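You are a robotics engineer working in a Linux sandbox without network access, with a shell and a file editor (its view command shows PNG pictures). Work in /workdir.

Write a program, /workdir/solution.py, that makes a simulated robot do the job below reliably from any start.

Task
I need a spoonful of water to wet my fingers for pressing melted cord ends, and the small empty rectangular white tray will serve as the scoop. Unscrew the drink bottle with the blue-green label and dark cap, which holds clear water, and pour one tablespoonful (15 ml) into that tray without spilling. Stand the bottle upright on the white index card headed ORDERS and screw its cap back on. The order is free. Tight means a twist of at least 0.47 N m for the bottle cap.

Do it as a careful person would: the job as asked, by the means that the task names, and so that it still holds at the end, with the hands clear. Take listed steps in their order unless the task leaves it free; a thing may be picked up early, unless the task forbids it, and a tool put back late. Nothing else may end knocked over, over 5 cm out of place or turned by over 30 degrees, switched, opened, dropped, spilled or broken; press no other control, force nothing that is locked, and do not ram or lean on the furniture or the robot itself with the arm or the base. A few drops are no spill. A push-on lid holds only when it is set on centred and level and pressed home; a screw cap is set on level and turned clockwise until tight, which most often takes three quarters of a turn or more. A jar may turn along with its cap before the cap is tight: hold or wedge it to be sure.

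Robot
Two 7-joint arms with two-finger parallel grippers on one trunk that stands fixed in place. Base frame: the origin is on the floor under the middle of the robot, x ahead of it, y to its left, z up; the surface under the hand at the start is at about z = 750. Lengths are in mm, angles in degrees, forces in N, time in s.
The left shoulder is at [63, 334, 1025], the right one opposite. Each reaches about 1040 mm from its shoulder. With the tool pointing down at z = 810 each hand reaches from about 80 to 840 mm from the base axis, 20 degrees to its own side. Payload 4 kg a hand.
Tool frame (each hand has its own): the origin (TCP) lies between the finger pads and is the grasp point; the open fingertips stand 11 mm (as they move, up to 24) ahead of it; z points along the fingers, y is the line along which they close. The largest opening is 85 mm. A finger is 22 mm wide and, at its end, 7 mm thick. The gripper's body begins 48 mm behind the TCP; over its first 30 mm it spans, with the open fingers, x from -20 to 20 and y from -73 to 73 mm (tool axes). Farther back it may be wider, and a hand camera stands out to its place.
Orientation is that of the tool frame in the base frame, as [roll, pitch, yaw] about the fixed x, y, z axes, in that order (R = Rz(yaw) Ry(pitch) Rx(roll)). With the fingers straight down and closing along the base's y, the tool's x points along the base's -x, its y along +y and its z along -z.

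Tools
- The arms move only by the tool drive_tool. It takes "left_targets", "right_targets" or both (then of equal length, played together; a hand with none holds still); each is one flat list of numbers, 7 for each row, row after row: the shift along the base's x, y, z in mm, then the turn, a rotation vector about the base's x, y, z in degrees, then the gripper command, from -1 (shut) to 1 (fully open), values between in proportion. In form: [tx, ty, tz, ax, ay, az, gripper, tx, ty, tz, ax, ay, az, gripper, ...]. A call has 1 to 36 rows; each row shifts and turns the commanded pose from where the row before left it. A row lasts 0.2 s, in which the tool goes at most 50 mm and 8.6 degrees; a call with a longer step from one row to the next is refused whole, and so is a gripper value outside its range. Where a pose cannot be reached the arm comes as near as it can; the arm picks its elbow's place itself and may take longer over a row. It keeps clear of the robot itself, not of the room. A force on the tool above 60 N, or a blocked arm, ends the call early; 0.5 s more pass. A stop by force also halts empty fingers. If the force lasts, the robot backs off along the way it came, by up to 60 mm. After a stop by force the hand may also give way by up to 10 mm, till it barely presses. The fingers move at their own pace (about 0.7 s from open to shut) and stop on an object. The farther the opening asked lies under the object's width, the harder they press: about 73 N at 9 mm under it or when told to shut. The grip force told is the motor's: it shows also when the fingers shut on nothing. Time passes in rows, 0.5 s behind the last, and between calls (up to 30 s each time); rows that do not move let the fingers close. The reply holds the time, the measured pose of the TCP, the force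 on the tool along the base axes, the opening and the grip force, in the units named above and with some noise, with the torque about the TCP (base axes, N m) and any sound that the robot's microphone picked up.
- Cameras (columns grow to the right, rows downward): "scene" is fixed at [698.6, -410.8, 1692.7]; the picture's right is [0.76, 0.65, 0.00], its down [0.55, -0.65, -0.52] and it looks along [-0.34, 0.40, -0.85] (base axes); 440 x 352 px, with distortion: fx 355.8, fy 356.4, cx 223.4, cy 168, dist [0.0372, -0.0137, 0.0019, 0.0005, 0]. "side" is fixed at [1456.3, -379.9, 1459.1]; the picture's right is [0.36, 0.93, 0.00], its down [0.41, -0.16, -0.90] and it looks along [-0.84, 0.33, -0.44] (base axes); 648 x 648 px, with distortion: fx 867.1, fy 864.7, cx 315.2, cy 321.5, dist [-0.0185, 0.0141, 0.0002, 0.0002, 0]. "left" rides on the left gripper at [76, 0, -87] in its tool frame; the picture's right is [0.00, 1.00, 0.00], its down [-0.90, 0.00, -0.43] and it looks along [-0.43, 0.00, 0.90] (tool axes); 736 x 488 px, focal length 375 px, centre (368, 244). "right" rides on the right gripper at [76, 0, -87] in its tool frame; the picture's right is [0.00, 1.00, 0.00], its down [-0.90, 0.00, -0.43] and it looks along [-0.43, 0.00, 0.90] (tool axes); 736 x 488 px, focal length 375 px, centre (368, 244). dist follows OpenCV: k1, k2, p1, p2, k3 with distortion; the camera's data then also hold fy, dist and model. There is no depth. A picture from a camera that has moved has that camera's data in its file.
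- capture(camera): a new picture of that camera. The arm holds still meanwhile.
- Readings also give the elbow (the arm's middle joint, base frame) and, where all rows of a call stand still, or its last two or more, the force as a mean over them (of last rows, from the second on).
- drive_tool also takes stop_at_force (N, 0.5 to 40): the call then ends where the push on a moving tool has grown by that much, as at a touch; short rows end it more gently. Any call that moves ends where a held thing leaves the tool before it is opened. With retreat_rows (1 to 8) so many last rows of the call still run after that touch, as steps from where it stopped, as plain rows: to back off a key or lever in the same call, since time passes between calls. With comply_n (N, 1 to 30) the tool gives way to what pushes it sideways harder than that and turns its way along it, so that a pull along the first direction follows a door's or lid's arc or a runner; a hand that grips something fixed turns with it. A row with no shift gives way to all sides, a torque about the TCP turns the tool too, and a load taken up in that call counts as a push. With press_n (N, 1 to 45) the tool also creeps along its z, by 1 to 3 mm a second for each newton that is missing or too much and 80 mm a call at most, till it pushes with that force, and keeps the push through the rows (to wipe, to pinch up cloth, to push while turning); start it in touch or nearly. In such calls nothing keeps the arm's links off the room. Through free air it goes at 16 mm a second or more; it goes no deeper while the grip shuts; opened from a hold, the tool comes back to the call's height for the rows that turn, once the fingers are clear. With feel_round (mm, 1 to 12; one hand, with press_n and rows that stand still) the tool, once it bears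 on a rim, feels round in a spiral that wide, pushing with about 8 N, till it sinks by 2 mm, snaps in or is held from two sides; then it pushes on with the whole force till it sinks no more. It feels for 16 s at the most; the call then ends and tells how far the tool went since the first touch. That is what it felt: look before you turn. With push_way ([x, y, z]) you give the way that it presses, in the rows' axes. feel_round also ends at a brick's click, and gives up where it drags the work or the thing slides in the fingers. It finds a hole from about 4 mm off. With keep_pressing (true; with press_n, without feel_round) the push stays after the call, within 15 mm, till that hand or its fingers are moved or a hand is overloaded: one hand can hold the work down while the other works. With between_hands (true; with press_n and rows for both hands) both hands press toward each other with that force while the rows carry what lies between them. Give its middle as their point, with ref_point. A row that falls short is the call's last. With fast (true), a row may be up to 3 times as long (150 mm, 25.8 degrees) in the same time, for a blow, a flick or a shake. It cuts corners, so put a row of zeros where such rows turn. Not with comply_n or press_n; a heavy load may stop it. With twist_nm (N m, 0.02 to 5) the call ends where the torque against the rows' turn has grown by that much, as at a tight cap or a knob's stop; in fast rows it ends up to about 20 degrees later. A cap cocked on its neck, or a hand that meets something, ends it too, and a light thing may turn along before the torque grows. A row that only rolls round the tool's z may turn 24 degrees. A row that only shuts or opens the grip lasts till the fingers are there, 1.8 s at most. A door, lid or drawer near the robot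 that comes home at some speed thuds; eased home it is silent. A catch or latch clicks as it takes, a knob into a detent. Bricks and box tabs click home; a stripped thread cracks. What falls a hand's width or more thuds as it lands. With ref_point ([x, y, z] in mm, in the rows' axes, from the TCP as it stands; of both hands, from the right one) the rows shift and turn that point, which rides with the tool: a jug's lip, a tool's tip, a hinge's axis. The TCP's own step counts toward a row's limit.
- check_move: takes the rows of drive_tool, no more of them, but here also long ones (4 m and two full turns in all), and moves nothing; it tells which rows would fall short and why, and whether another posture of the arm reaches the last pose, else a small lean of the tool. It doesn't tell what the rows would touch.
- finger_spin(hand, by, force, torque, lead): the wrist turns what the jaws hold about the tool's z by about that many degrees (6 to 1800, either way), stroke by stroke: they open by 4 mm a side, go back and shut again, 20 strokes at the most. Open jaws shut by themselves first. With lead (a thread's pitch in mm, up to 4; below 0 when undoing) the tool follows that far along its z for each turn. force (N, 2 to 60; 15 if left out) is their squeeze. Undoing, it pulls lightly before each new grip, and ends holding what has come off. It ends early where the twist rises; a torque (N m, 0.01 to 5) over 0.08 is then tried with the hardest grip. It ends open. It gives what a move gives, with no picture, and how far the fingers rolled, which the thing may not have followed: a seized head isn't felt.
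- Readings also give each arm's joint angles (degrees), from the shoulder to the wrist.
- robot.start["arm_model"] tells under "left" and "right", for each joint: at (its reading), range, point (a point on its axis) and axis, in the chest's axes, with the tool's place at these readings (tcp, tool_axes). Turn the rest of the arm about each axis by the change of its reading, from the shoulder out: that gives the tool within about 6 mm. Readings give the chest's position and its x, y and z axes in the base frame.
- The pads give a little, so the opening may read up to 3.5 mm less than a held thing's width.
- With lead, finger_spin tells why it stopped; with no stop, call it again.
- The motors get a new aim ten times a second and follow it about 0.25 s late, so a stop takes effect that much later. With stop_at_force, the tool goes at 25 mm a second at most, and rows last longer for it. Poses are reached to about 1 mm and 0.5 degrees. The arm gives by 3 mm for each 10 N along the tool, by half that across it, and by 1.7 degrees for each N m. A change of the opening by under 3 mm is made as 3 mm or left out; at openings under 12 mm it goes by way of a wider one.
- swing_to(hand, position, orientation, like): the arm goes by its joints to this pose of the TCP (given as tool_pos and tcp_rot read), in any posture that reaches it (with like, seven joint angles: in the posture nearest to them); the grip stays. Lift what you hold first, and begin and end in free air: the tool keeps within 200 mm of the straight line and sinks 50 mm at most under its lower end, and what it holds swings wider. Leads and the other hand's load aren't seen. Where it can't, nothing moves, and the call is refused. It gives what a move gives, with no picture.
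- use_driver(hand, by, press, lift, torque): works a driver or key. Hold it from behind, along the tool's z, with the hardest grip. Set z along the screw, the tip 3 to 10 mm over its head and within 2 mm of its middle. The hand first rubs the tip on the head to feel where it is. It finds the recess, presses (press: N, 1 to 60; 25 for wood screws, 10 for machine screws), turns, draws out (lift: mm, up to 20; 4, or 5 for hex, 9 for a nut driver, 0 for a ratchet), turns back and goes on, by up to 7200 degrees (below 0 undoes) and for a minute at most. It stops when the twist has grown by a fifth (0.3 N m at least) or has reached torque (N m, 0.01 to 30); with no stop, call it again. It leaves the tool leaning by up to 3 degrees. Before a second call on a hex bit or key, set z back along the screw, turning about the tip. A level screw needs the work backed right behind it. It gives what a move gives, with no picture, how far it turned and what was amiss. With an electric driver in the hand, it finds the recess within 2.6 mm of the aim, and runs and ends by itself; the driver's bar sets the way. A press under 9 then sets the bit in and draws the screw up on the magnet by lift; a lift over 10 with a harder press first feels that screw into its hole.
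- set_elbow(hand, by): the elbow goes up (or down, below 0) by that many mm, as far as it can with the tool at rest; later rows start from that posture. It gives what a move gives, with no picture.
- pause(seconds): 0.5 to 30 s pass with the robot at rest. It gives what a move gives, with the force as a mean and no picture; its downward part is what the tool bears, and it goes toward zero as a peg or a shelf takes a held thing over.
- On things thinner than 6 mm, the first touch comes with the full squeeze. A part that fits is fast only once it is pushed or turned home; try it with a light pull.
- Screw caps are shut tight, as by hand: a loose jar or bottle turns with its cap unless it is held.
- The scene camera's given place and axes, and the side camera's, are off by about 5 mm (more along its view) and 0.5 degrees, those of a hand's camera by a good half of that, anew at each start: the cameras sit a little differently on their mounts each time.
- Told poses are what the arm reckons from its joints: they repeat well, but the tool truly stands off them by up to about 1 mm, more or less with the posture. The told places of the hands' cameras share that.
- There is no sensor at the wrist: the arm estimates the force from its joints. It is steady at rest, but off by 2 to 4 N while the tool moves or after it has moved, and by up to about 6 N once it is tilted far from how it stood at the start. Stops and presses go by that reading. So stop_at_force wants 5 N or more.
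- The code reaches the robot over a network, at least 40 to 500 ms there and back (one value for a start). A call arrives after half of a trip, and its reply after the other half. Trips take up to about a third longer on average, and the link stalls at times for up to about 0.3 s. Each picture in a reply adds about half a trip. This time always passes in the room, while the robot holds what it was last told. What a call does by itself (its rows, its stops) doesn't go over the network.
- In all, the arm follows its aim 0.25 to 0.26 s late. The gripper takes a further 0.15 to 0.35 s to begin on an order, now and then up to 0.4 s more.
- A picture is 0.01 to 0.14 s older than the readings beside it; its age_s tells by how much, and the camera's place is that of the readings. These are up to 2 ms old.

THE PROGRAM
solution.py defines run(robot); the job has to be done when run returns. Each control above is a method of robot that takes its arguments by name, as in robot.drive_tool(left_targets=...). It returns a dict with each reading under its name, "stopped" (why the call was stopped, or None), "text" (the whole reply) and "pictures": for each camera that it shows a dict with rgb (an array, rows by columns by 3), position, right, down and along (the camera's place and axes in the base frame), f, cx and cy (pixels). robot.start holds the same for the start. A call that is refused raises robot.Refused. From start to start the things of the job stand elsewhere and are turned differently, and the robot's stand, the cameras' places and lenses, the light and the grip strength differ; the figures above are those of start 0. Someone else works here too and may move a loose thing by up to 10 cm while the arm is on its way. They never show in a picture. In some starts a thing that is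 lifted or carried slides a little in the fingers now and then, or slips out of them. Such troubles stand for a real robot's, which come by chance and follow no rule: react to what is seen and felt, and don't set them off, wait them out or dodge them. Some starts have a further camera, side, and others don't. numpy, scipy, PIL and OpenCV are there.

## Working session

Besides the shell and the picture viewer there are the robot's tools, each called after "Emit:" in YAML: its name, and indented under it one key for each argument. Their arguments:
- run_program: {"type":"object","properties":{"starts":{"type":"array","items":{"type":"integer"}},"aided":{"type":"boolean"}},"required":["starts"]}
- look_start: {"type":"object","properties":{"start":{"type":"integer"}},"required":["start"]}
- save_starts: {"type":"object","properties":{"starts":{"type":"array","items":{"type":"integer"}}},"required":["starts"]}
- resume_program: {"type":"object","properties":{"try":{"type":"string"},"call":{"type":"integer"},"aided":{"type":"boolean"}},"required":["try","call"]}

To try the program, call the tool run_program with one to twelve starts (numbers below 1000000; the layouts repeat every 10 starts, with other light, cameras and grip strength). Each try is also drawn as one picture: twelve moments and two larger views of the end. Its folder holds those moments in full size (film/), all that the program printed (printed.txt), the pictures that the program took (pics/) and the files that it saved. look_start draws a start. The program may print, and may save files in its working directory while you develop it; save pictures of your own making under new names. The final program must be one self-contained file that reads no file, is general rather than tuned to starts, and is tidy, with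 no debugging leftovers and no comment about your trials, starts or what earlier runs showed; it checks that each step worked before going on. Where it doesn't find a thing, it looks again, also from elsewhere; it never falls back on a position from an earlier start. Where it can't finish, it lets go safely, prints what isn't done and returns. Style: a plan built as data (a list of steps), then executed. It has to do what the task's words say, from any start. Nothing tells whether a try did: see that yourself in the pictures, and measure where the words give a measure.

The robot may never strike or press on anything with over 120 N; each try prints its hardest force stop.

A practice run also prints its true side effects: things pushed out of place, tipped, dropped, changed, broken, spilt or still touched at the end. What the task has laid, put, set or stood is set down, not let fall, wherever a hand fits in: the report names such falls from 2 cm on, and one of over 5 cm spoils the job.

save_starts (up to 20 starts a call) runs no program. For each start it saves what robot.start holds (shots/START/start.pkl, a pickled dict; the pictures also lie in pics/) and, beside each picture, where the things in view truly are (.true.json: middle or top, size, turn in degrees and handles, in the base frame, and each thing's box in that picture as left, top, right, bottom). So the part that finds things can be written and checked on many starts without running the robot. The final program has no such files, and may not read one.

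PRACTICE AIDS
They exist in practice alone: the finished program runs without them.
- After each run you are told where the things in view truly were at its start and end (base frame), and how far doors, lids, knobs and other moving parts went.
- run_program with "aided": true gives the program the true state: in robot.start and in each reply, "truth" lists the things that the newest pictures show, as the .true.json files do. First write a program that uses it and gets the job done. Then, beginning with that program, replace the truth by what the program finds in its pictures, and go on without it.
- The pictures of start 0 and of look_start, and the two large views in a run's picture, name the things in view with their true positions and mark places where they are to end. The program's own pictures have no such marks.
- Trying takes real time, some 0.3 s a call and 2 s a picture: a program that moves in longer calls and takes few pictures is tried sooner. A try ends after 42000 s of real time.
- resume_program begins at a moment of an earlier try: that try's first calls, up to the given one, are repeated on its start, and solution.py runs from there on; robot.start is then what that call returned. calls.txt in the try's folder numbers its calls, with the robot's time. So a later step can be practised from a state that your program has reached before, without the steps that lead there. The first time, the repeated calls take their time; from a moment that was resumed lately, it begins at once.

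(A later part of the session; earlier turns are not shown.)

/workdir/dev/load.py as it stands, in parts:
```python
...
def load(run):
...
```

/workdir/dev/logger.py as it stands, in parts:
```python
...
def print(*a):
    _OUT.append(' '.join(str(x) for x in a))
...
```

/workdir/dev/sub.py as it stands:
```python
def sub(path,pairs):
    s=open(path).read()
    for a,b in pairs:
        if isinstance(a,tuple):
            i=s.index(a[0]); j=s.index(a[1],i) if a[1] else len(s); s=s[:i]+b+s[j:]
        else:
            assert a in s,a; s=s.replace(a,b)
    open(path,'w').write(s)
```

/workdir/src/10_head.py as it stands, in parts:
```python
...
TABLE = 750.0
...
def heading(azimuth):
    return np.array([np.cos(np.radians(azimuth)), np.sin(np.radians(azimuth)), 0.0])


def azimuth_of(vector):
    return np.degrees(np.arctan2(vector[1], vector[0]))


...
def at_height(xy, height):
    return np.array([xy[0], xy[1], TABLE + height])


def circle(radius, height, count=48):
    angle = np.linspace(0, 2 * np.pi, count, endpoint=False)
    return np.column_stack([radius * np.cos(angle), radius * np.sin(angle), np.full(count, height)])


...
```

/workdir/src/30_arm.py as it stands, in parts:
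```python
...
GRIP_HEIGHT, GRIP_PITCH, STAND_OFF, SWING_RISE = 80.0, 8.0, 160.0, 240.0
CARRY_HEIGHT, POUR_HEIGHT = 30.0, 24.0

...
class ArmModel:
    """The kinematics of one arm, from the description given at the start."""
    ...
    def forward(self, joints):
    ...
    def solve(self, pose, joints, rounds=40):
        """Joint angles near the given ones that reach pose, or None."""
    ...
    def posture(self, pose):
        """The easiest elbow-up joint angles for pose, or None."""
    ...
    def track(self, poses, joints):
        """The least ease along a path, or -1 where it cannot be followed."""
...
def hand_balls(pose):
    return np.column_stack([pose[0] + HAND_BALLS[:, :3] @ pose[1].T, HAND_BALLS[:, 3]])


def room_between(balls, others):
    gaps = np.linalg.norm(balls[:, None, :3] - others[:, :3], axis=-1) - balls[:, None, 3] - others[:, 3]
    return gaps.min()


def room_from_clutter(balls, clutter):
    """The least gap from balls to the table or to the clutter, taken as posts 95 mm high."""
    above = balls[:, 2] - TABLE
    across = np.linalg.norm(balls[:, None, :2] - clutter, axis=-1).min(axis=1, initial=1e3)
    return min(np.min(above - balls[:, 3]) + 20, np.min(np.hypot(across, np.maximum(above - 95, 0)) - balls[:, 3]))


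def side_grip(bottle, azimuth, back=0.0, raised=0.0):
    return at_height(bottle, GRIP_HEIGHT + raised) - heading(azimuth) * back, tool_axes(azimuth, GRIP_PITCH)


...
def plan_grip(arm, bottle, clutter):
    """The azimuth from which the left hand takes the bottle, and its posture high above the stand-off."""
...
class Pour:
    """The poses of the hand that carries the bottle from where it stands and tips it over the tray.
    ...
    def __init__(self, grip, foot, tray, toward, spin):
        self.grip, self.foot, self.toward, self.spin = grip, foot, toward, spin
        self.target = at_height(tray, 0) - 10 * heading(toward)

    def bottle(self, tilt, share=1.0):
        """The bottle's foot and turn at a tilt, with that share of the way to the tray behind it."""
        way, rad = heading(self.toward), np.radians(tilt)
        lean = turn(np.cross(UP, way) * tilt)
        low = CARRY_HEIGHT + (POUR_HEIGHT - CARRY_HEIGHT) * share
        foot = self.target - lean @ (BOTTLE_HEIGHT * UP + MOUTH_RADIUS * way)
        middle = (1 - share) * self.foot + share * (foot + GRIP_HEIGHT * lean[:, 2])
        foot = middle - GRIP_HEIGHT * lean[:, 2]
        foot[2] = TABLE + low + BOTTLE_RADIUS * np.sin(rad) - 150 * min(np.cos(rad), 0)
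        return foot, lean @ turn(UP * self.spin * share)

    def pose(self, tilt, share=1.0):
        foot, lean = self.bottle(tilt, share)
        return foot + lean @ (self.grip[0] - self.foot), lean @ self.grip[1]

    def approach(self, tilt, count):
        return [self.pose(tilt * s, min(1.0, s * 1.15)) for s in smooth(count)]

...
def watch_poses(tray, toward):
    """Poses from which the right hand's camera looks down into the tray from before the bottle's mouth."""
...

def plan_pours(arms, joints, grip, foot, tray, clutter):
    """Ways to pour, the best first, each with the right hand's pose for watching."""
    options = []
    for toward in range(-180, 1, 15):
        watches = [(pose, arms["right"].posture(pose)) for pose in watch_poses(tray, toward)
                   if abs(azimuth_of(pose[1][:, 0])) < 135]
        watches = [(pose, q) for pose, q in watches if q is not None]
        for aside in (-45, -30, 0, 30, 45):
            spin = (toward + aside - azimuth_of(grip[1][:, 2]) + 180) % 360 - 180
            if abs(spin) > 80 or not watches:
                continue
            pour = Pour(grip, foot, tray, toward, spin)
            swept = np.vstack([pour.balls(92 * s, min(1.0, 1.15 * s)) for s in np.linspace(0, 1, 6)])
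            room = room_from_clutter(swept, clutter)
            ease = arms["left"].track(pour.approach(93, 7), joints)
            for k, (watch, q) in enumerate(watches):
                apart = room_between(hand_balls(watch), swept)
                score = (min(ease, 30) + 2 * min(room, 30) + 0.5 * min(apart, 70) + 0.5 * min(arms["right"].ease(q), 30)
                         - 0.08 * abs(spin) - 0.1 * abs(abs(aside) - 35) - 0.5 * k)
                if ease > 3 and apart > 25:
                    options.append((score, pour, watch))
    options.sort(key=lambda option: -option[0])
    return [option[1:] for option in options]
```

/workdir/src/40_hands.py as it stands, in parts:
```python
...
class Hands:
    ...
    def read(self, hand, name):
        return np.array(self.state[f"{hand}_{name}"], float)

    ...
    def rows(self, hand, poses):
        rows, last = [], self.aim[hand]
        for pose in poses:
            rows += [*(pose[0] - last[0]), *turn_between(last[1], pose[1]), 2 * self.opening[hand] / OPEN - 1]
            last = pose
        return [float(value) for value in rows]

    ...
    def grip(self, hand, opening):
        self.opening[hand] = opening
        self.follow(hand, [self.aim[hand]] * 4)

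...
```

```bash
cd /workdir && tail -n 45 src/50_job.py; ls -la runs/008_start46 runs/009_start5[015]; for s in 50 51 52 53 54 55 57 58 59; do echo == $s; grep -A1 -E 'GOAL|Not done' runs/009_start$s/out.txt | cut -c1-420; done; nproc; free -g
```

```text
                self.locate_bottle("left")
                self.locate_card()
                if np.linalg.norm(self.bottle - self.card[:2]) < 10:
                    return
        raise Failed("the bottle does not stand on the card")

    def carry(self):
        hands = self.hands
        way = np.linspace(self.bottle, self.card[:2], 40)
        lift = 38 if np.linalg.norm(way - self.tray[:2], axis=1).min() < 125 else 18
        hands.shift("left", lift * UP, 10)
        facing = hands.arms["left"].facing(self.card)
        hands.go("left", from_above(self.card, CAP_GRIP_HEIGHT + lift, facing), 25)
        hands.lower("left", lift + 14)
        self.bottle = self.card[:2]

    def clear_hands(self):
        for hand in HANDS:
            self.park(hand)


# Each step: its name, what it does, and the step without which it cannot be done.
PLAN = [
    ("find the bottle, the tray and the card", Job.survey, None),
    ("take hold of the bottle", Job.take_bottle, Job.survey),
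    ("bring the cap within reach", Job.bring_within_reach, Job.take_bottle),
    ("unscrew the cap", Job.unscrew, Job.bring_within_reach),
    ("pour a tablespoonful into the tray", Job.pour_spoonful, Job.unscrew),
    ("stand the bottle up again", Job.stand_bottle, Job.unscrew),
    ("screw the cap on tight", Job.screw_on, Job.stand_bottle),
    ("stand the bottle on the card", Job.carry_to_card, Job.screw_on),
    ("clear the hands", Job.clear_hands, Job.carry_to_card),
]


def run(robot):
    job, done = Job(robot), {None}
    for name, step, needed in PLAN:
        try:
            if needed not in done:
                raise Failed("an earlier step failed")
            step(job)
            done.add(step)
        except Failed as reason:
            print(f"Not done: {name}: {reason}")
runs/008_start46:
total 2068
drwxr-xr-x  2 agent agent    4096 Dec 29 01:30 .
drwxr-xr-x 29 agent agent    4096 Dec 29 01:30 ..
-rw-r--r--  1 agent agent  741500 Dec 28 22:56 calls.pkl
-rw-r--r--  1 agent agent    3931 Jan  1  1970 calls.txt
-rw-r--r--  1 agent agent     293 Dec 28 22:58 err.pkl
-rw-r--r--  1 agent agent 1293753 Jan  1  1970 film.png
-rw-r--r--  1 agent agent    2134 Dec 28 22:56 out.txt
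-rw-r--r--  1 agent agent       0 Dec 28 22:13 printed.txt
-rw-r--r--  1 agent agent   56270 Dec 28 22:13 solution.py

runs/009_start50:
total 2252
drwxr-xr-x  2 agent agent    4096 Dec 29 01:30 .
drwxr-xr-x 29 agent agent    4096 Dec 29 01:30 ..
-rw-r--r--  1 agent agent  777007 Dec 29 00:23 calls.pkl
-rw-r--r--  1 agent agent    3870 Jan  1  1970 calls.txt
-rw-r--r--  1 agent agent 1449111 Jan  1  1970 film.png
-rw-r--r--  1 agent agent    2065 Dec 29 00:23 out.txt
-rw-r--r--  1 agent agent       0 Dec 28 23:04 printed.txt
-rw-r--r--  1 agent agent   58133 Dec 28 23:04 solution.py

runs/009_start51:
total 2096
drwxr-xr-x  2 agent agent    4096 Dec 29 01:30 .
drwxr-xr-x 29 agent agent    4096 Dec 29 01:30 ..
-rw-r--r--  1 agent agent  840108 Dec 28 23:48 calls.pkl
-rw-r--r--  1 agent agent    4180 Jan  1  1970 calls.txt
-rw-r--r--  1 agent agent 1220265 Jan  1  1970 film.png
-rw-r--r--  1 agent agent    2127 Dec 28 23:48 out.txt
-rw-r--r--  1 agent agent       0 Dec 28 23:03 printed.txt
-rw-r--r--  1 agent agent   58133 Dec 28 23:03 solution.py

runs/009_start55:
total 2128
drwxr-xr-x  2 agent agent    4096 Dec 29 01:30 .
drwxr-xr-x 29 agent agent    4096 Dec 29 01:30 ..
-rw-r--r--  1 agent agent  733916 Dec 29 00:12 calls.pkl
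-rw-r--r--  1 agent agent    3578 Jan  1  1970 calls.txt
-rw-r--r--  1 agent agent 1362537 Jan  1  1970 film.png
-rw-r--r--  1 agent agent    1914 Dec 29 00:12 out.txt
-rw-r--r--  1 agent agent       0 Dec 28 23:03 printed.txt
-rw-r--r--  1 agent agent   58133 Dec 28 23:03 solution.py
== 50
GOAL 15.0 toward -105 spin 5
sips 84.0:0.0 84.9:0.0 85.8:0.0 86.7:0.0 87.6:0.0 88.5:0.0 89.4:0.0 90.3:0.7 90.8:3.1 91.2:4.1 91.6:5.7 92.1:9.5 92.2:12.1 92.5:13.4 92.7:14.0 92.9:12.6 93.5:13.8 93.6:12.8 94.1:13.2 94.4:12.6 95.0:11.3 95.6:11.8 96.1:14.4
--
Not done: dump: the right hand did not get to [ 519. -283.  805.]: stopped in row 6 (right hand): the held thing left the tool; the commanded pose is now the measured one
== 51
Not done: pour a tablespoonful into the tray: the tray did not stay in its place
stand_bottle t=275 ->  | bottle [518.8  49.6] L 66.4/25 R 40.3/56
== 52
GOAL 15.0 toward -60 spin -10
sips 84.0:0.0 84.9:0.0 85.8:0.0 86.7:0.0 87.6:0.0 88.5:0.0 89.4:0.0 90.3:0.0 91.2:0.0 92.1:0.0 93.0:0.5 93.5:2.5 93.9:5.4 94.2:8.4 94.5:11.1 94.8:11.5 95.3:11.7 95.9:11.0 96.5:10.9 97.1:10.9 97.7:11.0 98.3:10.5 98.9:11.1 99.4:11.9 100.0:11.1
Not done: pour a tablespoonful into the tray: only about 11 ml came out
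squeeze t=276 -> True | bottle [502.6  56.8] L 64.8/27 R 40.5/69
== 53
GOAL 14.0 toward -105 spin -15
sips 84.0:0.0 84.9:0.0 85.8:0.0 86.7:0.0 87.6:0.0 88.5:0.1 89.4:0.1 90.0:0.2 90.6:0.4 91.2:1.3 91.7:4.1 92.0:6.6 92.3:8.7 92.7:10.2 93.1:12.9 93.0:12.1 93.5:12.8 93.6:12.1 94.1:12.5 94.4:13.1 94.5:12.6 94.8:12.6 95.1:12.2 95.5:11.9 95.9:12.3 96.2:12.9 96.4:12.6 96.7:12.9 96.9:14.2
== 54
GOAL 14.0 toward -105 spin 5
sips 84.0:0.8 84.5:0.8 85.1:1.0 85.7:1.2 86.3:3.0 86.7:5.3 87.0:8.3 87.3:11.3 87.5:13.0 87.5:12.9 87.7:13.1 87.9:13.0 88.1:12.9 88.4:13.2
== 55
GOAL 14.0 toward -45 spin -5
sips 84.0:0.0 84.9:0.0 85.8:0.0 86.7:0.0 87.6:0.0 88.5:0.0 89.4:0.3 90.0:2.0 90.4:3.7 90.8:5.2 91.2:8.5 91.5:11.2 91.7:12.4 91.9:13.3
== 57
GOAL 12.0 toward -90 spin -50
sips 84.0:0.0 84.9:0.0 85.8:0.1 86.4:0.2 87.0:0.5 87.6:0.4 88.2:0.4 88.7:13.9
== 58
GOAL 12.0 toward -105 spin -25
sips 84.0:0.0 84.9:0.0 85.8:0.0 86.7:0.0 87.6:0.0 88.5:0.0 89.4:0.0 90.3:0.4 90.9:1.5 91.3:4.1 91.7:8.9 91.7:10.6 91.8:12.6
== 59
GOAL 15.0 toward -45 spin 5
sips 84.0:0.0 84.9:0.0 85.8:0.0 86.7:0.0 87.6:0.0 88.5:0.0 89.4:0.0 90.3:0.0 91.2:0.0 92.1:0.0 93.0:2.7 93.3:4.7 93.7:9.5 93.8:11.6 94.1:13.4 94.2:13.2 94.6:13.2 95.0:12.7 95.5:12.0 96.1:12.1 96.6:11.1 97.2:10.2 97.8:11.5 98.3:11.7 98.9:12.0 99.5:11.3
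Not done: pour a tablespoonful into the tray: only about 11 ml came out
squeeze t=267 -> True | bottle [491.7  21.1] L 66.0/32 R 40.9/52
2
               total        used        free      shared  buff/cache   available
Mem:               3           0           3           0           0           3
Swap:              0           0           0
```

```bash
cd /workdir && cat runs/009_start51/out.txt; cat runs/009_start55/calls.txt | head -150 | tr '\n' ';' | cut -c1-3000
```

```text
survey t=47 ->  | bottle [520.3  51.1] L 85.3/0 R 85.3/0
close_in t=92 -> True | bottle [519.5  50.6] L 85.3/0 R 85.3/0
squeeze t=96 -> True | bottle [519.5  50.6] L 66.4/28 R 85.3/0
take_bottle t=96 ->  | bottle [517.   48.6] L 66.4/28 R 85.3/0
bring_within_reach t=96 ->  | bottle [517.   48.6] L 66.4/28 R 85.3/0
reach_for_cap t=102 -> True | bottle [518.8  49.6] L 66.4/28 R 62.3/0
spin -720 it has come off its thread and is still held | -360.0 strokes: 3 z 219.79999999999995
unscrew t=132 ->  | bottle [518.8  49.6] L 66.4/29 R 40.3/56
watch_tray t=153 ->  | bottle [518.8  49.6] L 66.4/28 R 40.3/56
squeeze t=181 -> True | bottle [518.8  49.6] L 66.7/25 R 40.3/56
watch_tray t=200 ->  | bottle [518.8  49.6] L 66.7/26 R 40.3/56
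squeeze t=228 -> True | bottle [518.8  49.6] L 66.4/26 R 40.3/56
watch_tray t=247 ->  | bottle [518.8  49.6] L 66.4/25 R 40.3/56
squeeze t=275 -> True | bottle [518.8  49.6] L 66.4/25 R 40.3/56
Not done: pour a tablespoonful into the tray: the tray did not stay in its place
stand_bottle t=275 ->  | bottle [518.8  49.6] L 66.4/25 R 40.3/56
set_cap_on t=302 -> True | bottle [515.   42.5] L 66.1/24 R 40.3/56
reach_for_cap t=315 -> True | bottle [516.5  44.1] L 66.1/25 R 62.1/0
spin 900 the twist at the wrist rose to the torque asked for | 259.0 strokes: 4 z 207.70000000000005
screw_on t=348 ->  | bottle [516.5  44.1] L 65.5/22 R 62.1/0
reach_for_cap t=360 -> True | bottle [518.5  47.6] L 65.5/22 R 62.1/0
proof [(-65.0, 0), (-153.0, 0)] [(np.float64(0.26), [(-66.0, 0), (-153.0, 0)]), (np.float64(0.44), [(-66.0, 0), (-154.0, 0)]), (np.float64(0.61), [(-66.0, 0), (-154.0, 0)])]
_proof t=370 ->  | bottle [518.5  47.6] L 65.5/22 R 62.3/0
reach_for_cap t=408 -> True | bottle [519.7  45. ] L 62.3/0 R 62.3/0
carry t=420 ->  | bottle [451.7 342. ] L 40.9/26 R 62.3/0
reach_for_cap t=436 -> True | bottle [447.9 378.6] L 62.9/0 R 62.3/0
carry t=445 ->  | bottle [452. 342.] L 40.3/26 R 62.3/0
carry_to_card t=451 ->  | bottle [452.4 339.6] L 62.3/0 R 62.3/0
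clear_hands t=454 ->  | bottle [452.4 339.6] L 62.3/0 R 62.3/0
dump None
_dump t=477 ->  | bottle [452.4 339.6] L 62.3/0 R 0.0/45
1 8.5 s swing_to;2 9.7 s drive_tool;3 10.1 s capture;4 19.9 s swing_to;5 21.1 s drive_tool;6 21.4 s capture;7 26.3 s drive_tool;8 26.6 s capture;9 34.8 s drive_tool;10 35.8 s drive_tool;11 36.1 s capture;12 41.0 s drive_tool;13 41.3 s capture;14 49.5 s drive_tool;15 50.5 s drive_tool;16 50.9 s capture;17 65.9 s drive_tool;18 71.7 s drive_tool;19 72.1 s capture;20 79.9 s swing_to;21 81.1 s drive_tool;22 81.5 s capture;23 85.3 s drive_tool;24 85.6 s capture;25 86.1 s capture;26 88.2 s drive_tool;27 88.5 s capture;28 89.0 s capture;29 90.9 s drive_tool;30 92.3 s drive_tool;31 93.7 s drive_tool;32 95.1 s drive_tool;33 95.5 s capture;34 98.3 s drive_tool;35 99.8 s drive_tool;36 101.2 s drive_tool;37 101.5 s capture;38 104.1 s drive_tool;39 106.4 s drive_tool;40 106.7 s capture;41 109.0 s drive_tool;42 109.3 s capture;43 112.0 s drive_tool;44 113.4 s drive_tool;45 114.8 s drive_tool;46 116.2 s drive_tool;47 144.2 s finger_spin;48 146.7 s drive_tool;49 148.4 s drive_tool;50 158.2 s swing_to;51 159.4 s drive_tool;52 159.8 s capture;53 164.2 s drive_tool;54 166.8 s drive_tool;55 167.2 s capture;56 167.7 s check_move;57 169.7 s drive_tool;58 177.8 s drive_tool;59 178.1 s capture;60 181.5 s drive_tool;61 181.9 s capture;62 185.3 s drive_tool;63 185.7 s capture;64 189.1 s drive_tool;65 189.5 s capture;66 192.9 s drive_tool;67 193.2 s capture;68 196.7 s drive_tool;69 197.1 s capture;70 200.6 s drive_tool;71 200.9 s capture;72 204.3 s drive_tool;73 204.7 s capture;74 208.1 s drive_tool;75 208.4 s capture;76 211.8 s drive_tool;77 212.2 s capture;78 215.6 s drive_tool;79 215.9 s capture;80 219.3 s drive_tool;81 219.7 s capture;82 223.1 s drive_tool;83 223.4 s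 capture;84 226.8 s drive_tool;85 227.1 s capture;86 230.6 s drive_tool;87 230.9 s capture;88 238.1 s drive_tool;89 239.8 s drive_tool;90 243.3 s drive_tool;91 245.5 s drive_tool;92 246.8 s drive_tool;93 249.2 s drive_tool;94 251.2 s drive_tool;95 254.0 s drive_tool;96 257.3 s drive_tool;97 257.6 s capture;98 258.2 s capture;99 261.0 s drive_tool;100 262.8 s drive_tool;101 264.3 s drive_tool;102 265.7 s drive_tool;103 267.1 s drive_tool;104 274.1 s drive_tool;105 276.2 s drive_tool;106 278.2 s drive_tool;107 280.2 s drive_tool;108 280.6 s capture;109 283.0 s drive_tool;110 283.3 s capture;111 286.0 s drive_tool;112 317.3 s finger_spin;113 318.9 s drive_tool;114 320.9 s drive_tool;115 323.6 s drive_tool;116 324.0 s capture;117 326.4 s drive_tool;118 326.8 s capture;119 329.4 s drive_tool;120 331.8 s drive_tool;121 332.1 s capture;122 334.1 s drive_tool;123 334.5 s capture;124 336.5 s drive_tool;125 336.8 s capture;126 338.8 s drive_tool;127 339.1 s capture;128 341.3 s drive_tool;129 343.3 s drive_tool;130 346.8 s drive_tool;131 348.8 s drive_tool;132 351.4 s drive_tool;133 351.7 s capture;134 353.9 s drive_tool;135 354.2 s capture;136 356.1 s drive_tool;137 357.3 s drive_tool;138 360.1 s drive_tool;139 365.3 s drive_tool;140 365.7 s capture;141 370.2 s drive_tool;142 370.5 s capture;143 373.1 s drive_tool;144
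```

```bash
cd /workdir && cat > tmp/t57.py <<'E'
import pickle,sys,numpy as np
from scipy.spatial.transform import Rotation as R
for s in sys.argv[1:]:
    C=pickle.load(open('runs/009_start%s/calls.pkl'%s,'rb'))
    print('==',s); k0=0
    for n,name,k,o in C:
        if name=='capture' and o['left_tool_pos'][2]<900 and abs(R.from_euler('xyz',o['left_tcp_rot'],True).as_matrix()[2,2])>0.5:
            T={t['name']:t for t in o.get('truth',[]) if 'centre' in t and t['centre'][0]<800}
            b=T.get('sports drink bottle'); tr=T.get('bead tray')
            A=R.from_euler('xyz',o['left_tcp_rot'],True).as_matrix()
            if k0==0 : print(b)
            k0+=1
            print(n,'t%.1f'%o['t'],b and (b['centre'],b['tilt'],np.round((np.array(b['centre'])-o['left_tool_pos'])@A,1)),tr and (tr['centre'][:2],tr['yaw']),o['left_width'],o['left_gripper_force'])
E
python3 tmp/t57.py 57 51 | cut -c1-260
```

```text
== 57Traceback (most recent call last):
  File "/workdir/tmp/t57.py", line 7, in <module>
    if name=='capture' and o['left_tool_pos'][2]<900 and abs(R.from_euler('xyz',o['left_tcp_rot'],True).as_matrix()[2,2])>0.5:
                           ~^^^^^^^^^^^^^^^^^
KeyError: 'left_tool_pos'
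```

View /workdir/runs/009_start51/film.png

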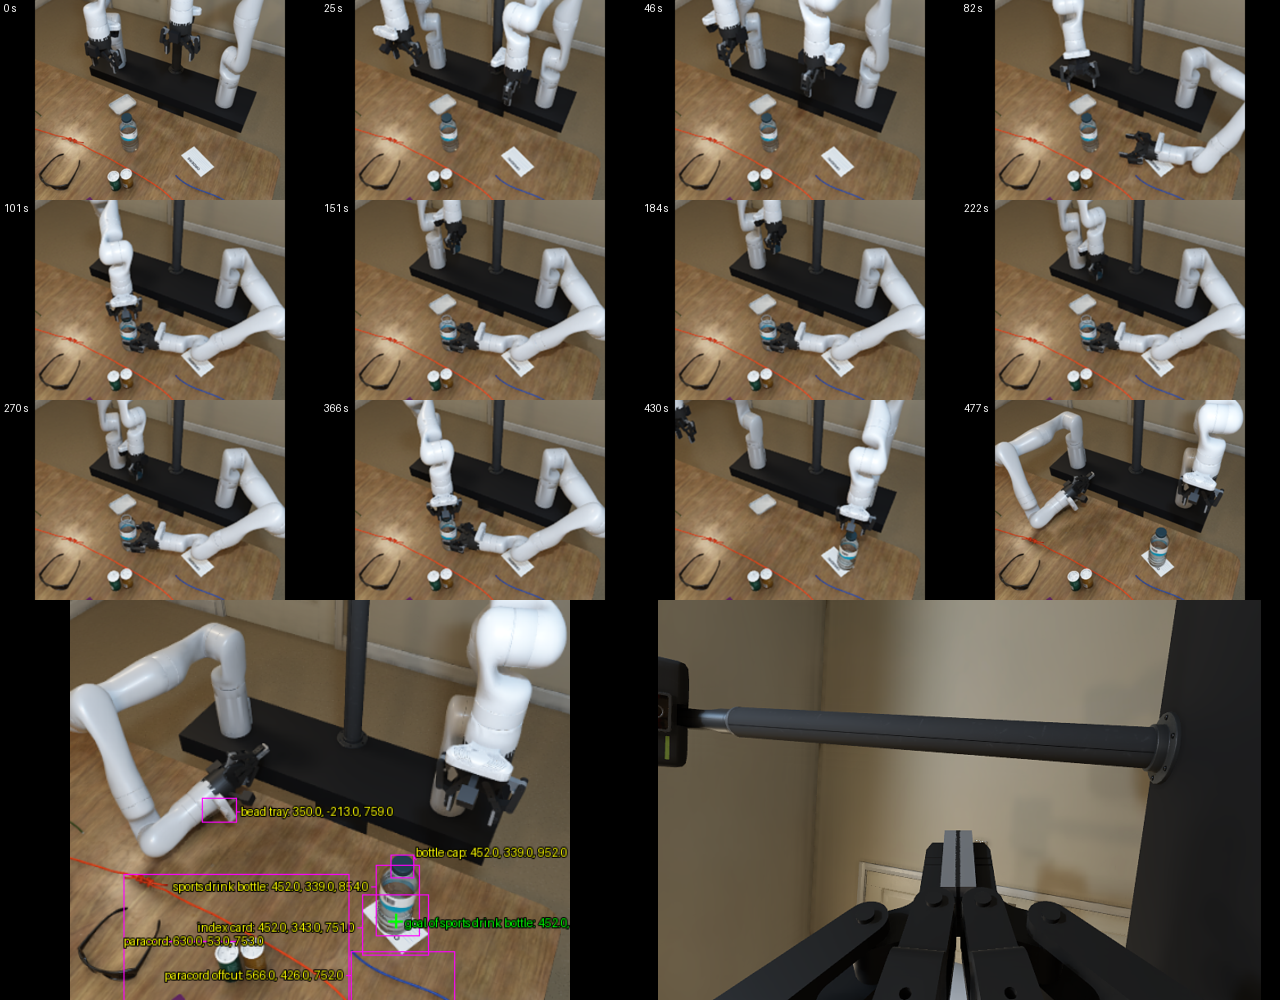

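```bash
cd /workdir && cat > tmp/t57.py <<'E'
import pickle,sys,numpy as np
from scipy.spatial.transform import Rotation as R
for s in sys.argv[1:]:
    C=pickle.load(open('runs/009_start%s/calls.pkl'%s,'rb'))
    print('==',s); k0=0; last=None
    for n,name,k,o in C:
        if 'left_tool_pos' in o: last=o
        if name=='capture' and last['left_tool_pos'][2]<900 and abs(R.from_euler('xyz',last['left_tcp_rot'],True).as_matrix()[2,2])>0.5:
            T={t['name']:t for t in o.get('truth',[]) if 'centre' in t and t['centre'][0]<800}
            b=T.get('sports drink bottle'); tr=T.get('bead tray')
            A=R.from_euler('xyz',last['left_tcp_rot'],True).as_matrix()
            print(n,'t%.1f'%last['t'],b and (b['tilt'],np.round((np.array(b['centre'])-last['left_tool_pos'])@A,1)),tr and (tr['centre'][:2],tr['yaw']),last['left_width'],last['left_gripper_force'],last['right_tool_pos'])
E
python3 tmp/t57.py 57 51 58 | cut -c1-200
```

```text
== 57
66 t178.1 (81, array([21.8, -0.6, -1.3])) ([378.0, 26.0], 139.0) 64.4 21.0 [313.3, -77.4, 887.5]
68 t181.3 (82, array([21.6,  0.5, -1.3])) ([378.0, 26.0], 139.0) 64.4 21.6 [313.3, -77.4, 887.4]
70 t184.5 (83, array([21.7, -0.5, -1.5])) ([378.0, 26.0], 139.0) 64.4 21.1 [313.3, -77.4, 887.5]
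72 t187.7 (83, array([21.5, -0.3, -1.4])) ([378.0, 26.0], 139.0) 64.4 21.3 [313.3, -77.4, 887.5]
74 t190.8 (84, array([21.6,  0.4, -0.8])) ([378.0, 26.0], 139.0) 64.4 21.4 [313.3, -77.4, 887.4]
76 t194.0 (85, array([21.4,  0.1, -0.9])) ([378.0, 26.0], 139.0) 64.4 21.2 [313.3, -77.4, 887.5]
78 t197.2 (85, array([21.7, -0.3, -1.3])) ([378.0, 26.0], 139.0) 64.4 21.4 [313.3, -77.4, 887.5]
80 t200.3 (86, array([21.2,  0.5, -1.2])) ([378.0, 26.0], 139.0) 64.4 21.3 [313.3, -77.4, 887.5]
82 t203.6 (91, array([24.4,  0.7,  4.7])) ([378.0, 26.0], 139.0) 64.4 21.3 [313.3, -77.4, 887.5]
== 51
55 t162.9 (81, array([23.6, -0.7, -1.3])) ([332.0, -115.0], 159.0) 66.4 28.1 [212.4, -88.1, 887.0]
72 t210.0 (81, array([23.9, -0.5,  1.4])) ([332.0, -115.0], 159.0) 66.7 24.9 [212.4, -87.7, 886.9]
89 t256.6 (81, array([23.4, -0.4,  1.7])) ([332.0, -115.0], 159.0) 66.4 25.3 [211.9, -88.0, 886.5]
== 58
54 t155.1 (81, array([20.3,  0.3, -3.4])) ([333.0, -198.0], -173.0) 66.0 27.7 [318.4, -319.8, 887.2]
56 t158.2 (81, array([21. ,  0.4, -3.1])) ([333.0, -198.0], -173.0) 66.0 27.9 [318.4, -319.8, 887.2]
58 t161.3 (82, array([20.6,  0.3, -3.5])) ([333.0, -198.0], -173.0) 66.0 28.2 [318.4, -319.8, 887.2]
60 t164.5 (83, array([21.1,  0.1, -3.1])) ([333.0, -198.0], -173.0) 66.0 27.9 [318.4, -319.8, 887.2]
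62 t167.6 (84, array([20.4, -0.3, -3.5])) ([333.0, -198.0], -173.0) 66.0 27.5 [318.4, -319.8, 887.2]
64 t170.8 (85, array([20.4, -0.2, -2.9])) ([333.0, -198.0], -173.0) 66.0 27.4 [318.4, -319.8, 887.2]
66 t173.9 (86, array([20.8, -0. , -2.8])) ([333.0, -198.0], -173.0) 66.0 28.0 [318.4, -319.8, 887.2]
68 t177.0 (87, array([20.5,  0.5, -3.4])) ([333.0, -198.0], -173.0) 66.0 28.4 [318.4, -319.8, 887.2]
70 t180.2 (88, array([20.4,  0. , -2.6])) ([333.0, -198.0], -173.0) 66.0 27.5 [318.4, -319.8, 887.2]
72 t183.4 (88, array([20.3, -0.1, -3.2])) ([333.0, -198.0], -173.0) 66.0 27.8 [318.4, -319.8, 887.2]
74 t186.5 (89, array([20.6,  0.6, -3.4])) ([333.0, -198.0], -173.0) 66.0 27.7 [318.4, -319.8, 887.2]
76 t189.6 (89, array([20.8,  0.2, -3.1])) ([333.0, -198.0], -173.0) 66.0 27.9 [318.4, -319.8, 887.2]
78 t192.7 (89, array([20.6, -0.3, -2.7])) ([333.0, -198.0], -173.0) 66.0 27.6 [318.4, -319.8, 887.2]
80 t195.7 (89, array([21. ,  0.4, -3. ])) ([333.0, -198.0], -173.0) 66.0 27.5 [318.4, -319.8, 887.2]
```

```bash
cd /workdir
cat dev/tplan.py; for s in 50 52 53 54 55 59; do python3 tmp/t57.py $s | awk 'NR==1||NR==2||NR%6==0' | cut -c1-110; done
```

```text
import pickle,json,glob,sys,time
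exec(''.join(open(f).read() for f in ('src/10_head.py','src/20_see.py','src/30_arm.py')))
np.set_printoptions(precision=0,suppress=True,linewidth=200)
cl={}
for r in sorted(glob.glob('runs/006*')):
    L=pickle.load(open(r+'/log.pkl','rb'))
    th={t['name']:t for p in L for t in p['read']['truth'] if 'size' in t}
    V=[(p['cam'],View(p)) for p in L]; mounting_errors(V)
    P=lambda n:np.array(th[n]['centre'][:2]+[th[n]['yaw']])
    c=find_clutter([v for _,v in V],P('sports drink bottle')[:2],[(TRAY_BODY,P('bead tray')),(CARD_SHAPE,P('index card'))])
    m=np.zeros((140,240),bool); m[(c[:,0]//6).astype(int),((c[:,1]+600)//6).astype(int)]=1
    lab,n=ndimage.label(ndimage.binary_dilation(m)); print(r[-2:],[(int(a*6),int(b*6-600),int((m&(lab==k+1)).sum())) for k,(a,b) in enumerate(ndimage.center_of_mass(m,lab,range(1,n+1)))])
    cl[int(r[-1])]=c
for s in range(10):
    t0=time.time()
    d=pickle.load(open(f'shots/{s}/start.pkl','rb'))
    th={t['name']:t for t in json.load(open(f'shots/{s}/pics/000_left.true.json'))['things'] if 'size' in t}
    arms={h:ArmModel(d['arm_model'][h],np.array(d['chest position'])) for h in ('left','right')}
    B=np.array(th['sports drink bottle']['centre'][:2]); T=np.array(th['bead tray']['centre'][:2]); c=cl.get(s,np.zeros((0,2)))
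    az,q=plan_grip(arms['left'],B,c); g=side_grip(B,az); qg=arms['left'].solve(g,q)
    o=plan_pours(arms,qg,g,at_height(B,0),T,c); p,w,qw=o[0]
    print(s,'az',az,qg,'toward',p.toward,'spin',round(p.spin),'ease',round(arms['left'].track(p.approach(93,7),qg)),'room',round(room_from_clutter(p.balls(90),c)),'apart',round(room_between(hand_balls(w),p.balls(90))),'watch',round(azimuth_of(w[1][:,0])),qw,len(o),round(time.time()-t0,1))
== 50
54 t162.9 (81, array([21.9,  0.2, -1.2])) ([499.0, -247.0], -153.0) 65.0 20.1 [443.6, -355.5, 888.1]
62 t176.6 (84, array([22.2,  0.7, -1.3])) ([499.0, -247.0], -153.0) 65.0 20.2 [443.6, -355.5, 888.1]
74 t197.1 (89, array([22.8,  0.2, -1.1])) ([499.0, -247.0], -153.0) 65.0 19.9 [443.6, -355.5, 888.1]
86 t217.6 (90, array([22.2, -0.1, -1.1])) ([499.0, -247.0], -153.0) 65.0 19.6 [443.5, -355.5, 888.1]
98 t237.8 (93, array([21.9,  0.3, -1. ])) ([499.0, -247.0], -153.0) 65.0 19.2 [443.6, -355.5, 888.1]
== 52
58 t169.4 (79, array([20.7, -0.6, -2.1])) ([423.0, -96.0], 31.0) 64.8 26.2 [461.4, -212.7, 887.8]
66 t183.5 (82, array([20.1, -0.3, -2.2])) ([423.0, -96.0], 31.0) 64.8 25.8 [461.5, -212.8, 887.8]
78 t204.3 (88, array([20.1, -0.5, -1.6])) ([423.0, -96.0], 31.0) 64.8 25.6 [461.5, -212.7, 887.8]
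90 t225.0 (90, array([20.5, -0.4, -1.6])) ([423.0, -96.0], 31.0) 64.8 26.2 [461.5, -212.7, 887.8]
102 t245.6 (94, array([20.4, -0.9, -1.4])) ([423.0, -96.0], 31.0) 64.8 25.9 [461.4, -212.8, 887.8]
== 53
56 t159.2 (81, array([20.4, -0.3, -0.1])) ([295.0, -270.0], 64.0) 64.4 28.9 [280.7, -390.0, 887.6]
64 t171.7 (84, array([21.1, -0.5, -0.5])) ([295.0, -270.0], 64.0) 64.4 29.1 [280.7, -390.0, 887.6]
76 t190.2 (89, array([21.6,  0. , -0.3])) ([295.0, -270.0], 64.0) 64.4 28.9 [280.7, -390.0, 887.6]
88 t208.7 (91, array([21. , -0.7,  0.4])) ([295.0, -270.0], 64.0) 64.7 28.6 [280.7, -390.0, 887.6]
100 t227.1 (93, array([21.5,  0.1, -0.4])) ([295.0, -270.0], 64.0) 64.7 28.7 [280.7, -390.0, 887.6]
112 t245.5 (95, array([21.5, -0.8, -0.5])) ([295.0, -270.0], 64.0) 64.7 29.0 [280.7, -390.0, 887.6]
== 54
57 t158.0 (81, array([21.5,  1.1, -0.4])) ([515.0, -226.0], -42.0) 64.5 22.8 [459.6, -334.8, 887.4]
65 t170.5 (87, array([21. ,  0.3,  5.7])) ([515.0, -226.0], -42.0) 64.5 23.3 [459.6, -334.8, 887.4]
77 t188.9 (88, array([20.6,  1.2,  6.1])) ([515.0, -226.0], -42.0) 64.5 23.6 [459.6, -334.8, 887.4]
== 55
59 t177.8 (82, array([22.8,  0.3, -2.2])) ([468.0, -304.0], -166.0) 64.8 23.1 [535.4, -408.1, 887.9]
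67 t192.9 (84, array([21.7, -0.2, -1.4])) ([468.0, -304.0], -166.0) 64.8 23.0 [535.5, -408.1, 888.0]
79 t215.6 (89, array([22. , -0.3, -1.4])) ([468.0, -304.0], -167.0) 64.8 23.5 [535.4, -408.2, 888.0]
== 59
56 t163.1 (79, array([18.5,  0.2, -2. ])) ([474.0, -124.0], 72.0) 66.0 33.0 [499.8, -243.8, 887.3]
64 t176.2 (82, array([18.7, -0.5, -1.9])) ([474.0, -124.0], 72.0) 66.0 32.6 [499.8, -243.8, 887.3]
76 t196.0 (87, array([18.3, -0.2, -2.4])) ([474.0, -124.0], 72.0) 66.0 32.8 [499.8, -243.7, 887.3]
88 t215.5 (89, array([19.2, -0.7,  0.3])) ([474.0, -124.0], 72.0) 65.7 31.9 [499.8, -243.8, 887.3]
100 t235.0 (92, array([19.3, -0.4,  0.1])) ([474.0, -124.0], 72.0) 65.7 31.4 [499.8, -243.7, 887.3]
```

```bash
cd /workdir && cat > tmp/slips.py <<'E'
import pickle,sys,glob,numpy as np
from scipy.spatial.transform import Rotation as R
for d in sys.argv[1:]:
    C=pickle.load(open(d+'/calls.pkl','rb'))
    last=None; rows=[]
    for n,name,k,o in C:
        if 'left_tool_pos' in o: last=o
        if name=='capture' and last['left_gripper_force']>8 and last['left_width']>55:
            T={t['name']:t for t in o.get('truth',[]) if 'centre' in t and t['centre'][0]<800}
            b=T.get('sports drink bottle')
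            if not b: continue
            A=R.from_euler('xyz',last['left_tcp_rot'],True).as_matrix()
            up=A@np.array([np.cos(np.radians(8)),0,-np.sin(np.radians(8))])
            rows.append((n,last['t'],*((np.array(b['centre'])-last['left_tool_pos'])@A),b['tilt']-np.degrees(np.arccos(up[2])),b['tilt']))
    r=np.array(rows); out=[]
    for i in range(1,len(r)):
        dd=r[i,2:6]-r[i-1,2:6]
        if np.linalg.norm(dd[:3])>1.9 or abs(dd[3])>1.6: out.append('n%d t%.0f(dt%.0f) tilt%d d%s'%(r[i,0],r[i,1],r[i,1]-r[i-1,1],r[i,6],np.round(dd,1)))
    w=r[r[:,6]>60]
    print(d[-2:],'pour t',w[[0,-1],1].round() if len(w) else '','tilt err first/last',w[[0,-1],5].round(1) if len(w) else '','\n   '+'\n   '.join(out))
E
python3 tmp/slips.py runs/008_start46 runs/009*
```

```text
46 pour t [162. 237.] tilt err first/last [-0.2 -0.2] 
   n76 t186(dt3) tilt85 d[-0.4 -0.7 -1.8  0. ]
   n79 t188(dt2) tilt85 d[ 1.2  1.1  1.3 -0.5]
50 pour t [163. 241.] tilt err first/last [0.  0.3] 
   n110 t266(dt25) tilt0 d[-1.8  1.6  3.5 -0.8]
   n130 t333(dt42) tilt0 d[ 0.1 -0.2 -2.1  0.1]
51 pour t [163. 257.] tilt err first/last [-0.4 -0.5] 
   n55 t163(dt10) tilt81 d[ 1.5 -2.4 -1.4 -0.3]
   n65 t190(dt27) tilt0 d[-1.2  2.6  3.2 -0.1]
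   n72 t210(dt10) tilt81 d[ 1.4 -2.4 -0.5 -0.3]
   n82 t237(dt27) tilt0 d[-1.5  2.9  1.3  0.4]
   n89 t257(dt10) tilt81 d[ 1.  -2.9 -1.  -0.2]
   n99 t284(dt27) tilt0 d[-1.6  2.4  2.9 -0. ]
   n110 t308(dt24) tilt1 d[ 2.2  0.7 -0.1  1. ]
   n120 t352(dt42) tilt0 d[ 0.  -0.5 -2.  -1. ]
52 pour t [169. 256.] tilt err first/last [-2.1 -1.2] 
   n58 t169(dt10) tilt79 d[-2.3 -1.5 -0.1 -2. ]
   n118 t281(dt25) tilt0 d[2.3 0.8 4.9 0.6]
   n139 t350(dt42) tilt0 d[-0.2 -0.7 -2.   0.1]
53 pour t [159. 249.] tilt err first/last [-0.2  0.3] 
   
54 pour t [158. 201.] tilt err first/last [-0.2  3. ] 
   n59 t161(dt3) tilt85 d[-1.3 -0.2  5.7  3.9]
   n95 t224(dt23) tilt0 d[ 0.8 -1.2 -3.9 -3.4]
55 pour t [178. 231.] tilt err first/last [ 0.2 -0.6] 
   
57 pour t [178. 204.] tilt err first/last [-0.2  4.9] 
   n47 t111(dt17) tilt0 d[-0.1  0.2  2.4 -0.1]
   n59 t160(dt47) tilt0 d[ 0.   0.3 -2.9  0.2]
   n82 t204(dt3) tilt91 d[3.2 0.2 5.9 4.6]
   n92 t228(dt24) tilt0 d[-3.7 -1.1 -5.7 -5.1]
58 pour t [155. 196.] tilt err first/last [-0. -0.] 
   n90 t219(dt24) tilt0 d[-0.   0.1  2.6 -0.5]
59 pour t [163. 248.] tilt err first/last [-1.9 -2.3] 
   n56 t163(dt10) tilt79 d[-2.9  1.7 -1.5 -1.6]
   n82 t206(dt3) tilt88 d[ 0.8 -0.1  2.7 -0.5]
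   n118 t272(dt24) tilt0 d[ 3.8 -1.1  7.8  1.3]/workdir/tmp/slips.py:14: RuntimeWarning: invalid value encountered in arccos
  rows.append((n,last['t'],*((np.array(b['centre'])-last['left_tool_pos'])@A),b['tilt']-np.degrees(np.arccos(up[2])),b['tilt']))
```

```bash
cd /workdir && python3 - <<'E'
import json,glob,collections,numpy as np
D=collections.defaultdict(list)
for s in range(10):
    seen=set()
    for f in glob.glob(f'shots/{s}/pics/*.true.json'):
        for t in json.load(open(f))['things']:
            if 'size' in t and 'centre' in t:
                key=(t['name'],tuple(t['size']))
                if (key,tuple(t['centre'])) in seen: continue
                seen.add((key,tuple(t['centre']))); D[key].append(t['centre'])
M=collections.defaultdict(list)
for (n,sz),c in D.items(): M[n]+= [(sz,x) for x in c]
for n,v in M.items():
    c=np.array([x for _,x in v]); print(n,len(v),v[0][0],c.min(0)[:2],c.max(0)[:2])
for s in range(10):
    th={t['name']:t for t in json.load(open(f'shots/{s}/pics/000_scene.true.json'))['things'] if 'size' in t and t['centre'][0]<800}
    print(s,[(th[n]['centre'][:2],th[n]['yaw']) for n in('sports drink bottle','bead tray','index card') if n in th])
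E
```

```text
sports drink bottle 10 (74.0, 74.0, 204.0) [ 490. -101.] [542. 141.]
bead tray 10 (120.0, 85.0, 18.0) [ 282. -304.] [515.  26.]
index card 10 (127.0, 76.0, 2.0) [286.  25.] [459. 443.]
bottle cap 11 (41.0, 41.0, 15.0) [ 490. -140.] [852. 141.]
shaker lid 14 (44.0, 44.0, 6.0) [627.  98.] [706. 185.]
pepper shaker 5 (42.0, 42.0, 82.0) [627. 135.] [677. 185.]
salt shaker 3 (42.0, 42.0, 82.0) [656.  98.] [706. 148.]
cord lock 1 (16.0, 12.0, 20.0) [655. 608.] [655. 608.]
0 [([522.0, -91.0], 133.0), ([499.0, -247.0], -153.0), ([421.0, 361.0], -162.0)]
1 [([520.0, 50.0], -57.0), ([332.0, -115.0], 159.0), ([452.0, 343.0], -115.0)]
2 [([501.0, 56.0], 73.0), ([423.0, -96.0], 31.0), ([416.0, 293.0], -145.0)]
3 [([490.0, -19.0], 40.0), ([295.0, -270.0], 64.0), ([370.0, 280.0], -89.0)]
4 [([532.0, -56.0], -63.0), ([515.0, -226.0], -42.0), ([367.0, 30.0], -113.0)]
5 [([511.0, -101.0], -177.0), ([468.0, -304.0], -167.0), ([420.0, 321.0], 84.0)]
6 [([496.0, 129.0], 72.0), ([282.0, -16.0], 3.0), ([310.0, 253.0], -27.0)]
7 [([540.0, 141.0], 52.0), ([378.0, 26.0], 139.0), ([415.0, 443.0], -132.0)]
8 [([542.0, -49.0], 158.0), ([333.0, -198.0], -173.0), ([459.0, 321.0], -60.0)]
9 [([494.0, 22.0], 161.0), ([474.0, -124.0], 72.0), ([286.0, 25.0], 105.0)]
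```

View /workdir/start0/pics/000_side.png

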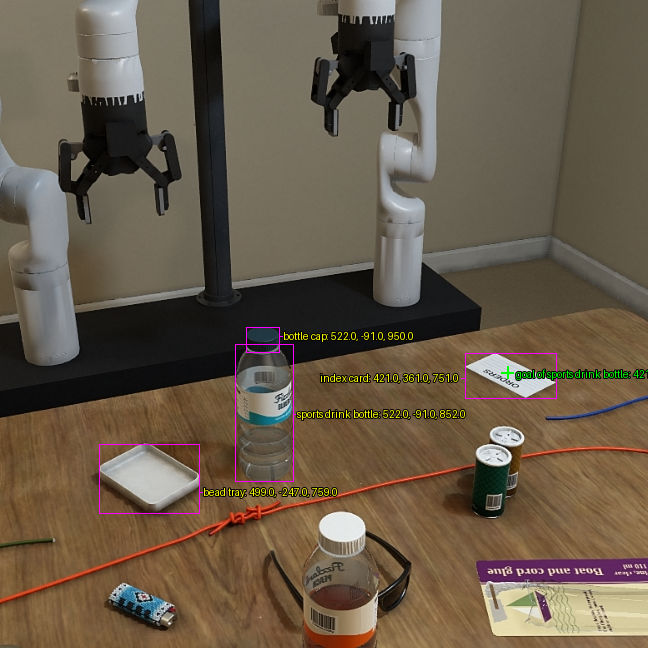

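```bash
cd /workdir && python3 - <<'E'
exec(open('dev/sub.py').read())
sub('src/30_arm.py',[
('CARRY_HEIGHT, POUR_HEIGHT = 30.0, 24.0','CARRY_HEIGHT, POUR_HEIGHT, HAND_CLEARANCE = 30.0, 26.0, 11.0'),
('''        self.target = at_height(tray, 0) - 10 * heading(toward)
''','''        self.target = at_height(tray, 0) - 10 * heading(toward)
        self.height = POUR_HEIGHT
        balls = hand_balls(self.pose(90))
        self.height += max(0.0, TABLE + HAND_CLEARANCE - np.min(balls[:, 2] - balls[:, 3]))
'''),
('(POUR_HEIGHT - CARRY_HEIGHT) * share','(self.height - CARRY_HEIGHT) * share'),
(('def plan_pours',None),'''def plan_pours(arms, joints, grip, foot, tray, clutter):
    """Ways to pour, the best first, each with the right hand's pose for watching. A hand that lies
    across the way of pouring is preferred: with one finger over the other, a slip hardly tips the bottle."""
    options = []
    for toward in range(-195, 46, 15):
        watches = [(pose, arms["right"].posture(pose)) for pose in watch_poses(tray, toward)
                   if np.cos(np.radians(azimuth_of(pose[1][:, 0]))) > -0.75]
        watches = [(pose, q) for pose, q in watches if q is not None]
        for aside in (-78, -60, -35, 35, 60, 78):
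            spin = (toward + aside - azimuth_of(grip[1][:, 2]) + 180) % 360 - 180
            if abs(spin) > 80 or not watches:
                continue
            pour = Pour(grip, foot, tray, toward, spin)
            swept = np.vstack([pour.balls(92 * s, min(1.0, 1.15 * s)) for s in np.linspace(0, 1, 6)])
            room = room_from_clutter(swept, clutter)
            ease = arms["left"].track(pour.approach(93, 7), joints)
            for k, (watch, q) in enumerate(watches):
                apart = room_between(hand_balls(watch), swept)
                score = (min(ease, 25) + 2 * min(room, 30) + 0.5 * min(apart, 70) + 0.5 * min(arms["right"].ease(q), 30)
                         - 0.08 * abs(spin) + 0.6 * abs(aside) - 0.5 * k)
                if ease > 3 and apart > 25:
                    options.append((score, pour, watch))
    options.sort(key=lambda option: -option[0])
    return [option[1:] for option in options]


''')])
E
cat > dev/tplan.py <<'E'
import pickle,json,glob,sys,time
exec(''.join(open(f).read() for f in ('src/10_head.py','src/20_see.py','src/30_arm.py')))
np.set_printoptions(precision=0,suppress=True,linewidth=200)
for s in range(10):
    t0=time.time()
    d=pickle.load(open(f'shots/{s}/start.pkl','rb'))
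    A=[t for f in glob.glob(f'shots/{s}/pics/*.true.json') for t in json.load(open(f))['things'] if 'size' in t and t['centre'][0]<800]
    th={t['name']:t for t in A}
    c=np.vstack([np.zeros((0,2))]+[circle(21,0,10)[:,:2]+t['centre'][:2] for t in A if 'shaker' in t['name']])
    arms={h:ArmModel(d['arm_model'][h],np.array(d['chest position'])) for h in ('left','right')}
    B=np.array(th['sports drink bottle']['centre'][:2]); T=np.array(th['bead tray']['centre'][:2])
    az,q=plan_grip(arms['left'],B,c); g=side_grip(B,az); qg=arms['left'].solve(g,q)
    o=plan_pours(arms,qg,g,at_height(B,0),T,c); p,w=o[0]
    qq=qg
    for P in p.approach(90,12): qq=arms['left'].solve(P,qq)
    pts=arms['left'].forward(qq)[2]
    print(s,'az',az,'toward',p.toward,'spin',round(p.spin),'aside',round(az+p.spin-p.toward),'h',round(p.height),'ease',round(arms['left'].track(p.approach(93,7),qg)),'room',round(room_from_clutter(p.balls(90),c)),'apart',round(room_between(hand_balls(w),p.balls(90))),'watch',round(azimuth_of(w[1][:,0])),w[0],'q',qq,'wrist',pts[5],len(o),round(time.time()-t0,1))
E
python3 dev/tplan.py
```

```text
0 az -80 toward -135 spin 23 aside 78 h 38 ease 30 room 31 apart 85 watch 135 [ 433. -350.  888.] q [ 54.  66.  12. 108. -10. -70.  82.] wrist [351.  29. 888.] 183 1.0
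1 az -80 toward -45 spin -43 aside -78 h 38 ease 35 room 31 apart 85 watch 45 [ 398. -218.  888.] q [  14.   67.  -11.  101.  129.  -77. -108.] wrist [480. 161. 888.] 154 1.2
2 az -80 toward -30 spin -28 aside -78 h 38 ease 32 room 31 apart 83 watch 40 [ 480. -205.  888.] q [   5.   68.  -16.  101.  124.  -71. -110.] wrist [494. 209. 888.] 181 1.1
3 az -90 toward -30 spin -18 aside -78 h 38 ease 34 room 31 apart 85 watch 60 [ 386. -353.  888.] q [  20.   74.  -35.  106.  104.  -46. -103.] wrist [366.  35. 888.] 129 1.5
4 az -80 toward -150 spin 8 aside 78 h 38 ease 35 room 31 apart 85 watch 120 [ 424. -309.  888.] q [ 35.  66.   4. 100.  20. -66.  84.] wrist [444.  79. 888.] 186 1.1
5 az -90 toward -15 spin -3 aside -78 h 38 ease 47 room 31 apart 85 watch 75 [ 577. -360.  888.] q [  25.   72.  -22.   88.   93.  -56. -113.] wrist [458.   9. 888.] 177 1.0
6 az -80 toward -195 spin -37 aside 78 h 38 ease 27 room 31 apart 85 watch -105 [173.  40. 888.] q [-24.  84. -52. 111. 117. -26.  77.] wrist [448. 250. 888.] 92 1.1
7 az -80 toward -180 spin -22 aside 78 h 38 ease 28 room 31 apart 85 watch 90 [258.  -0. 888.] q [-34.  83. -52. 109. 111. -27.  80.] wrist [469. 326. 888.] 117 1.1
8 az -80 toward -45 spin -43 aside -78 h 38 ease 36 room 31 apart 85 watch 45 [ 399. -301.  888.] q [  26.   68.   -8.   93.  120.  -80. -112.] wrist [481.  78. 888.] 177 1.0
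9 az -80 toward -15 spin -13 aside -78 h 38 ease 28 room 31 apart 83 watch 55 [ 557. -214.  888.] q [  -1.   72.  -30.  105.  112.  -53. -107.] wrist [464. 189. 888.] 192 1.1
```

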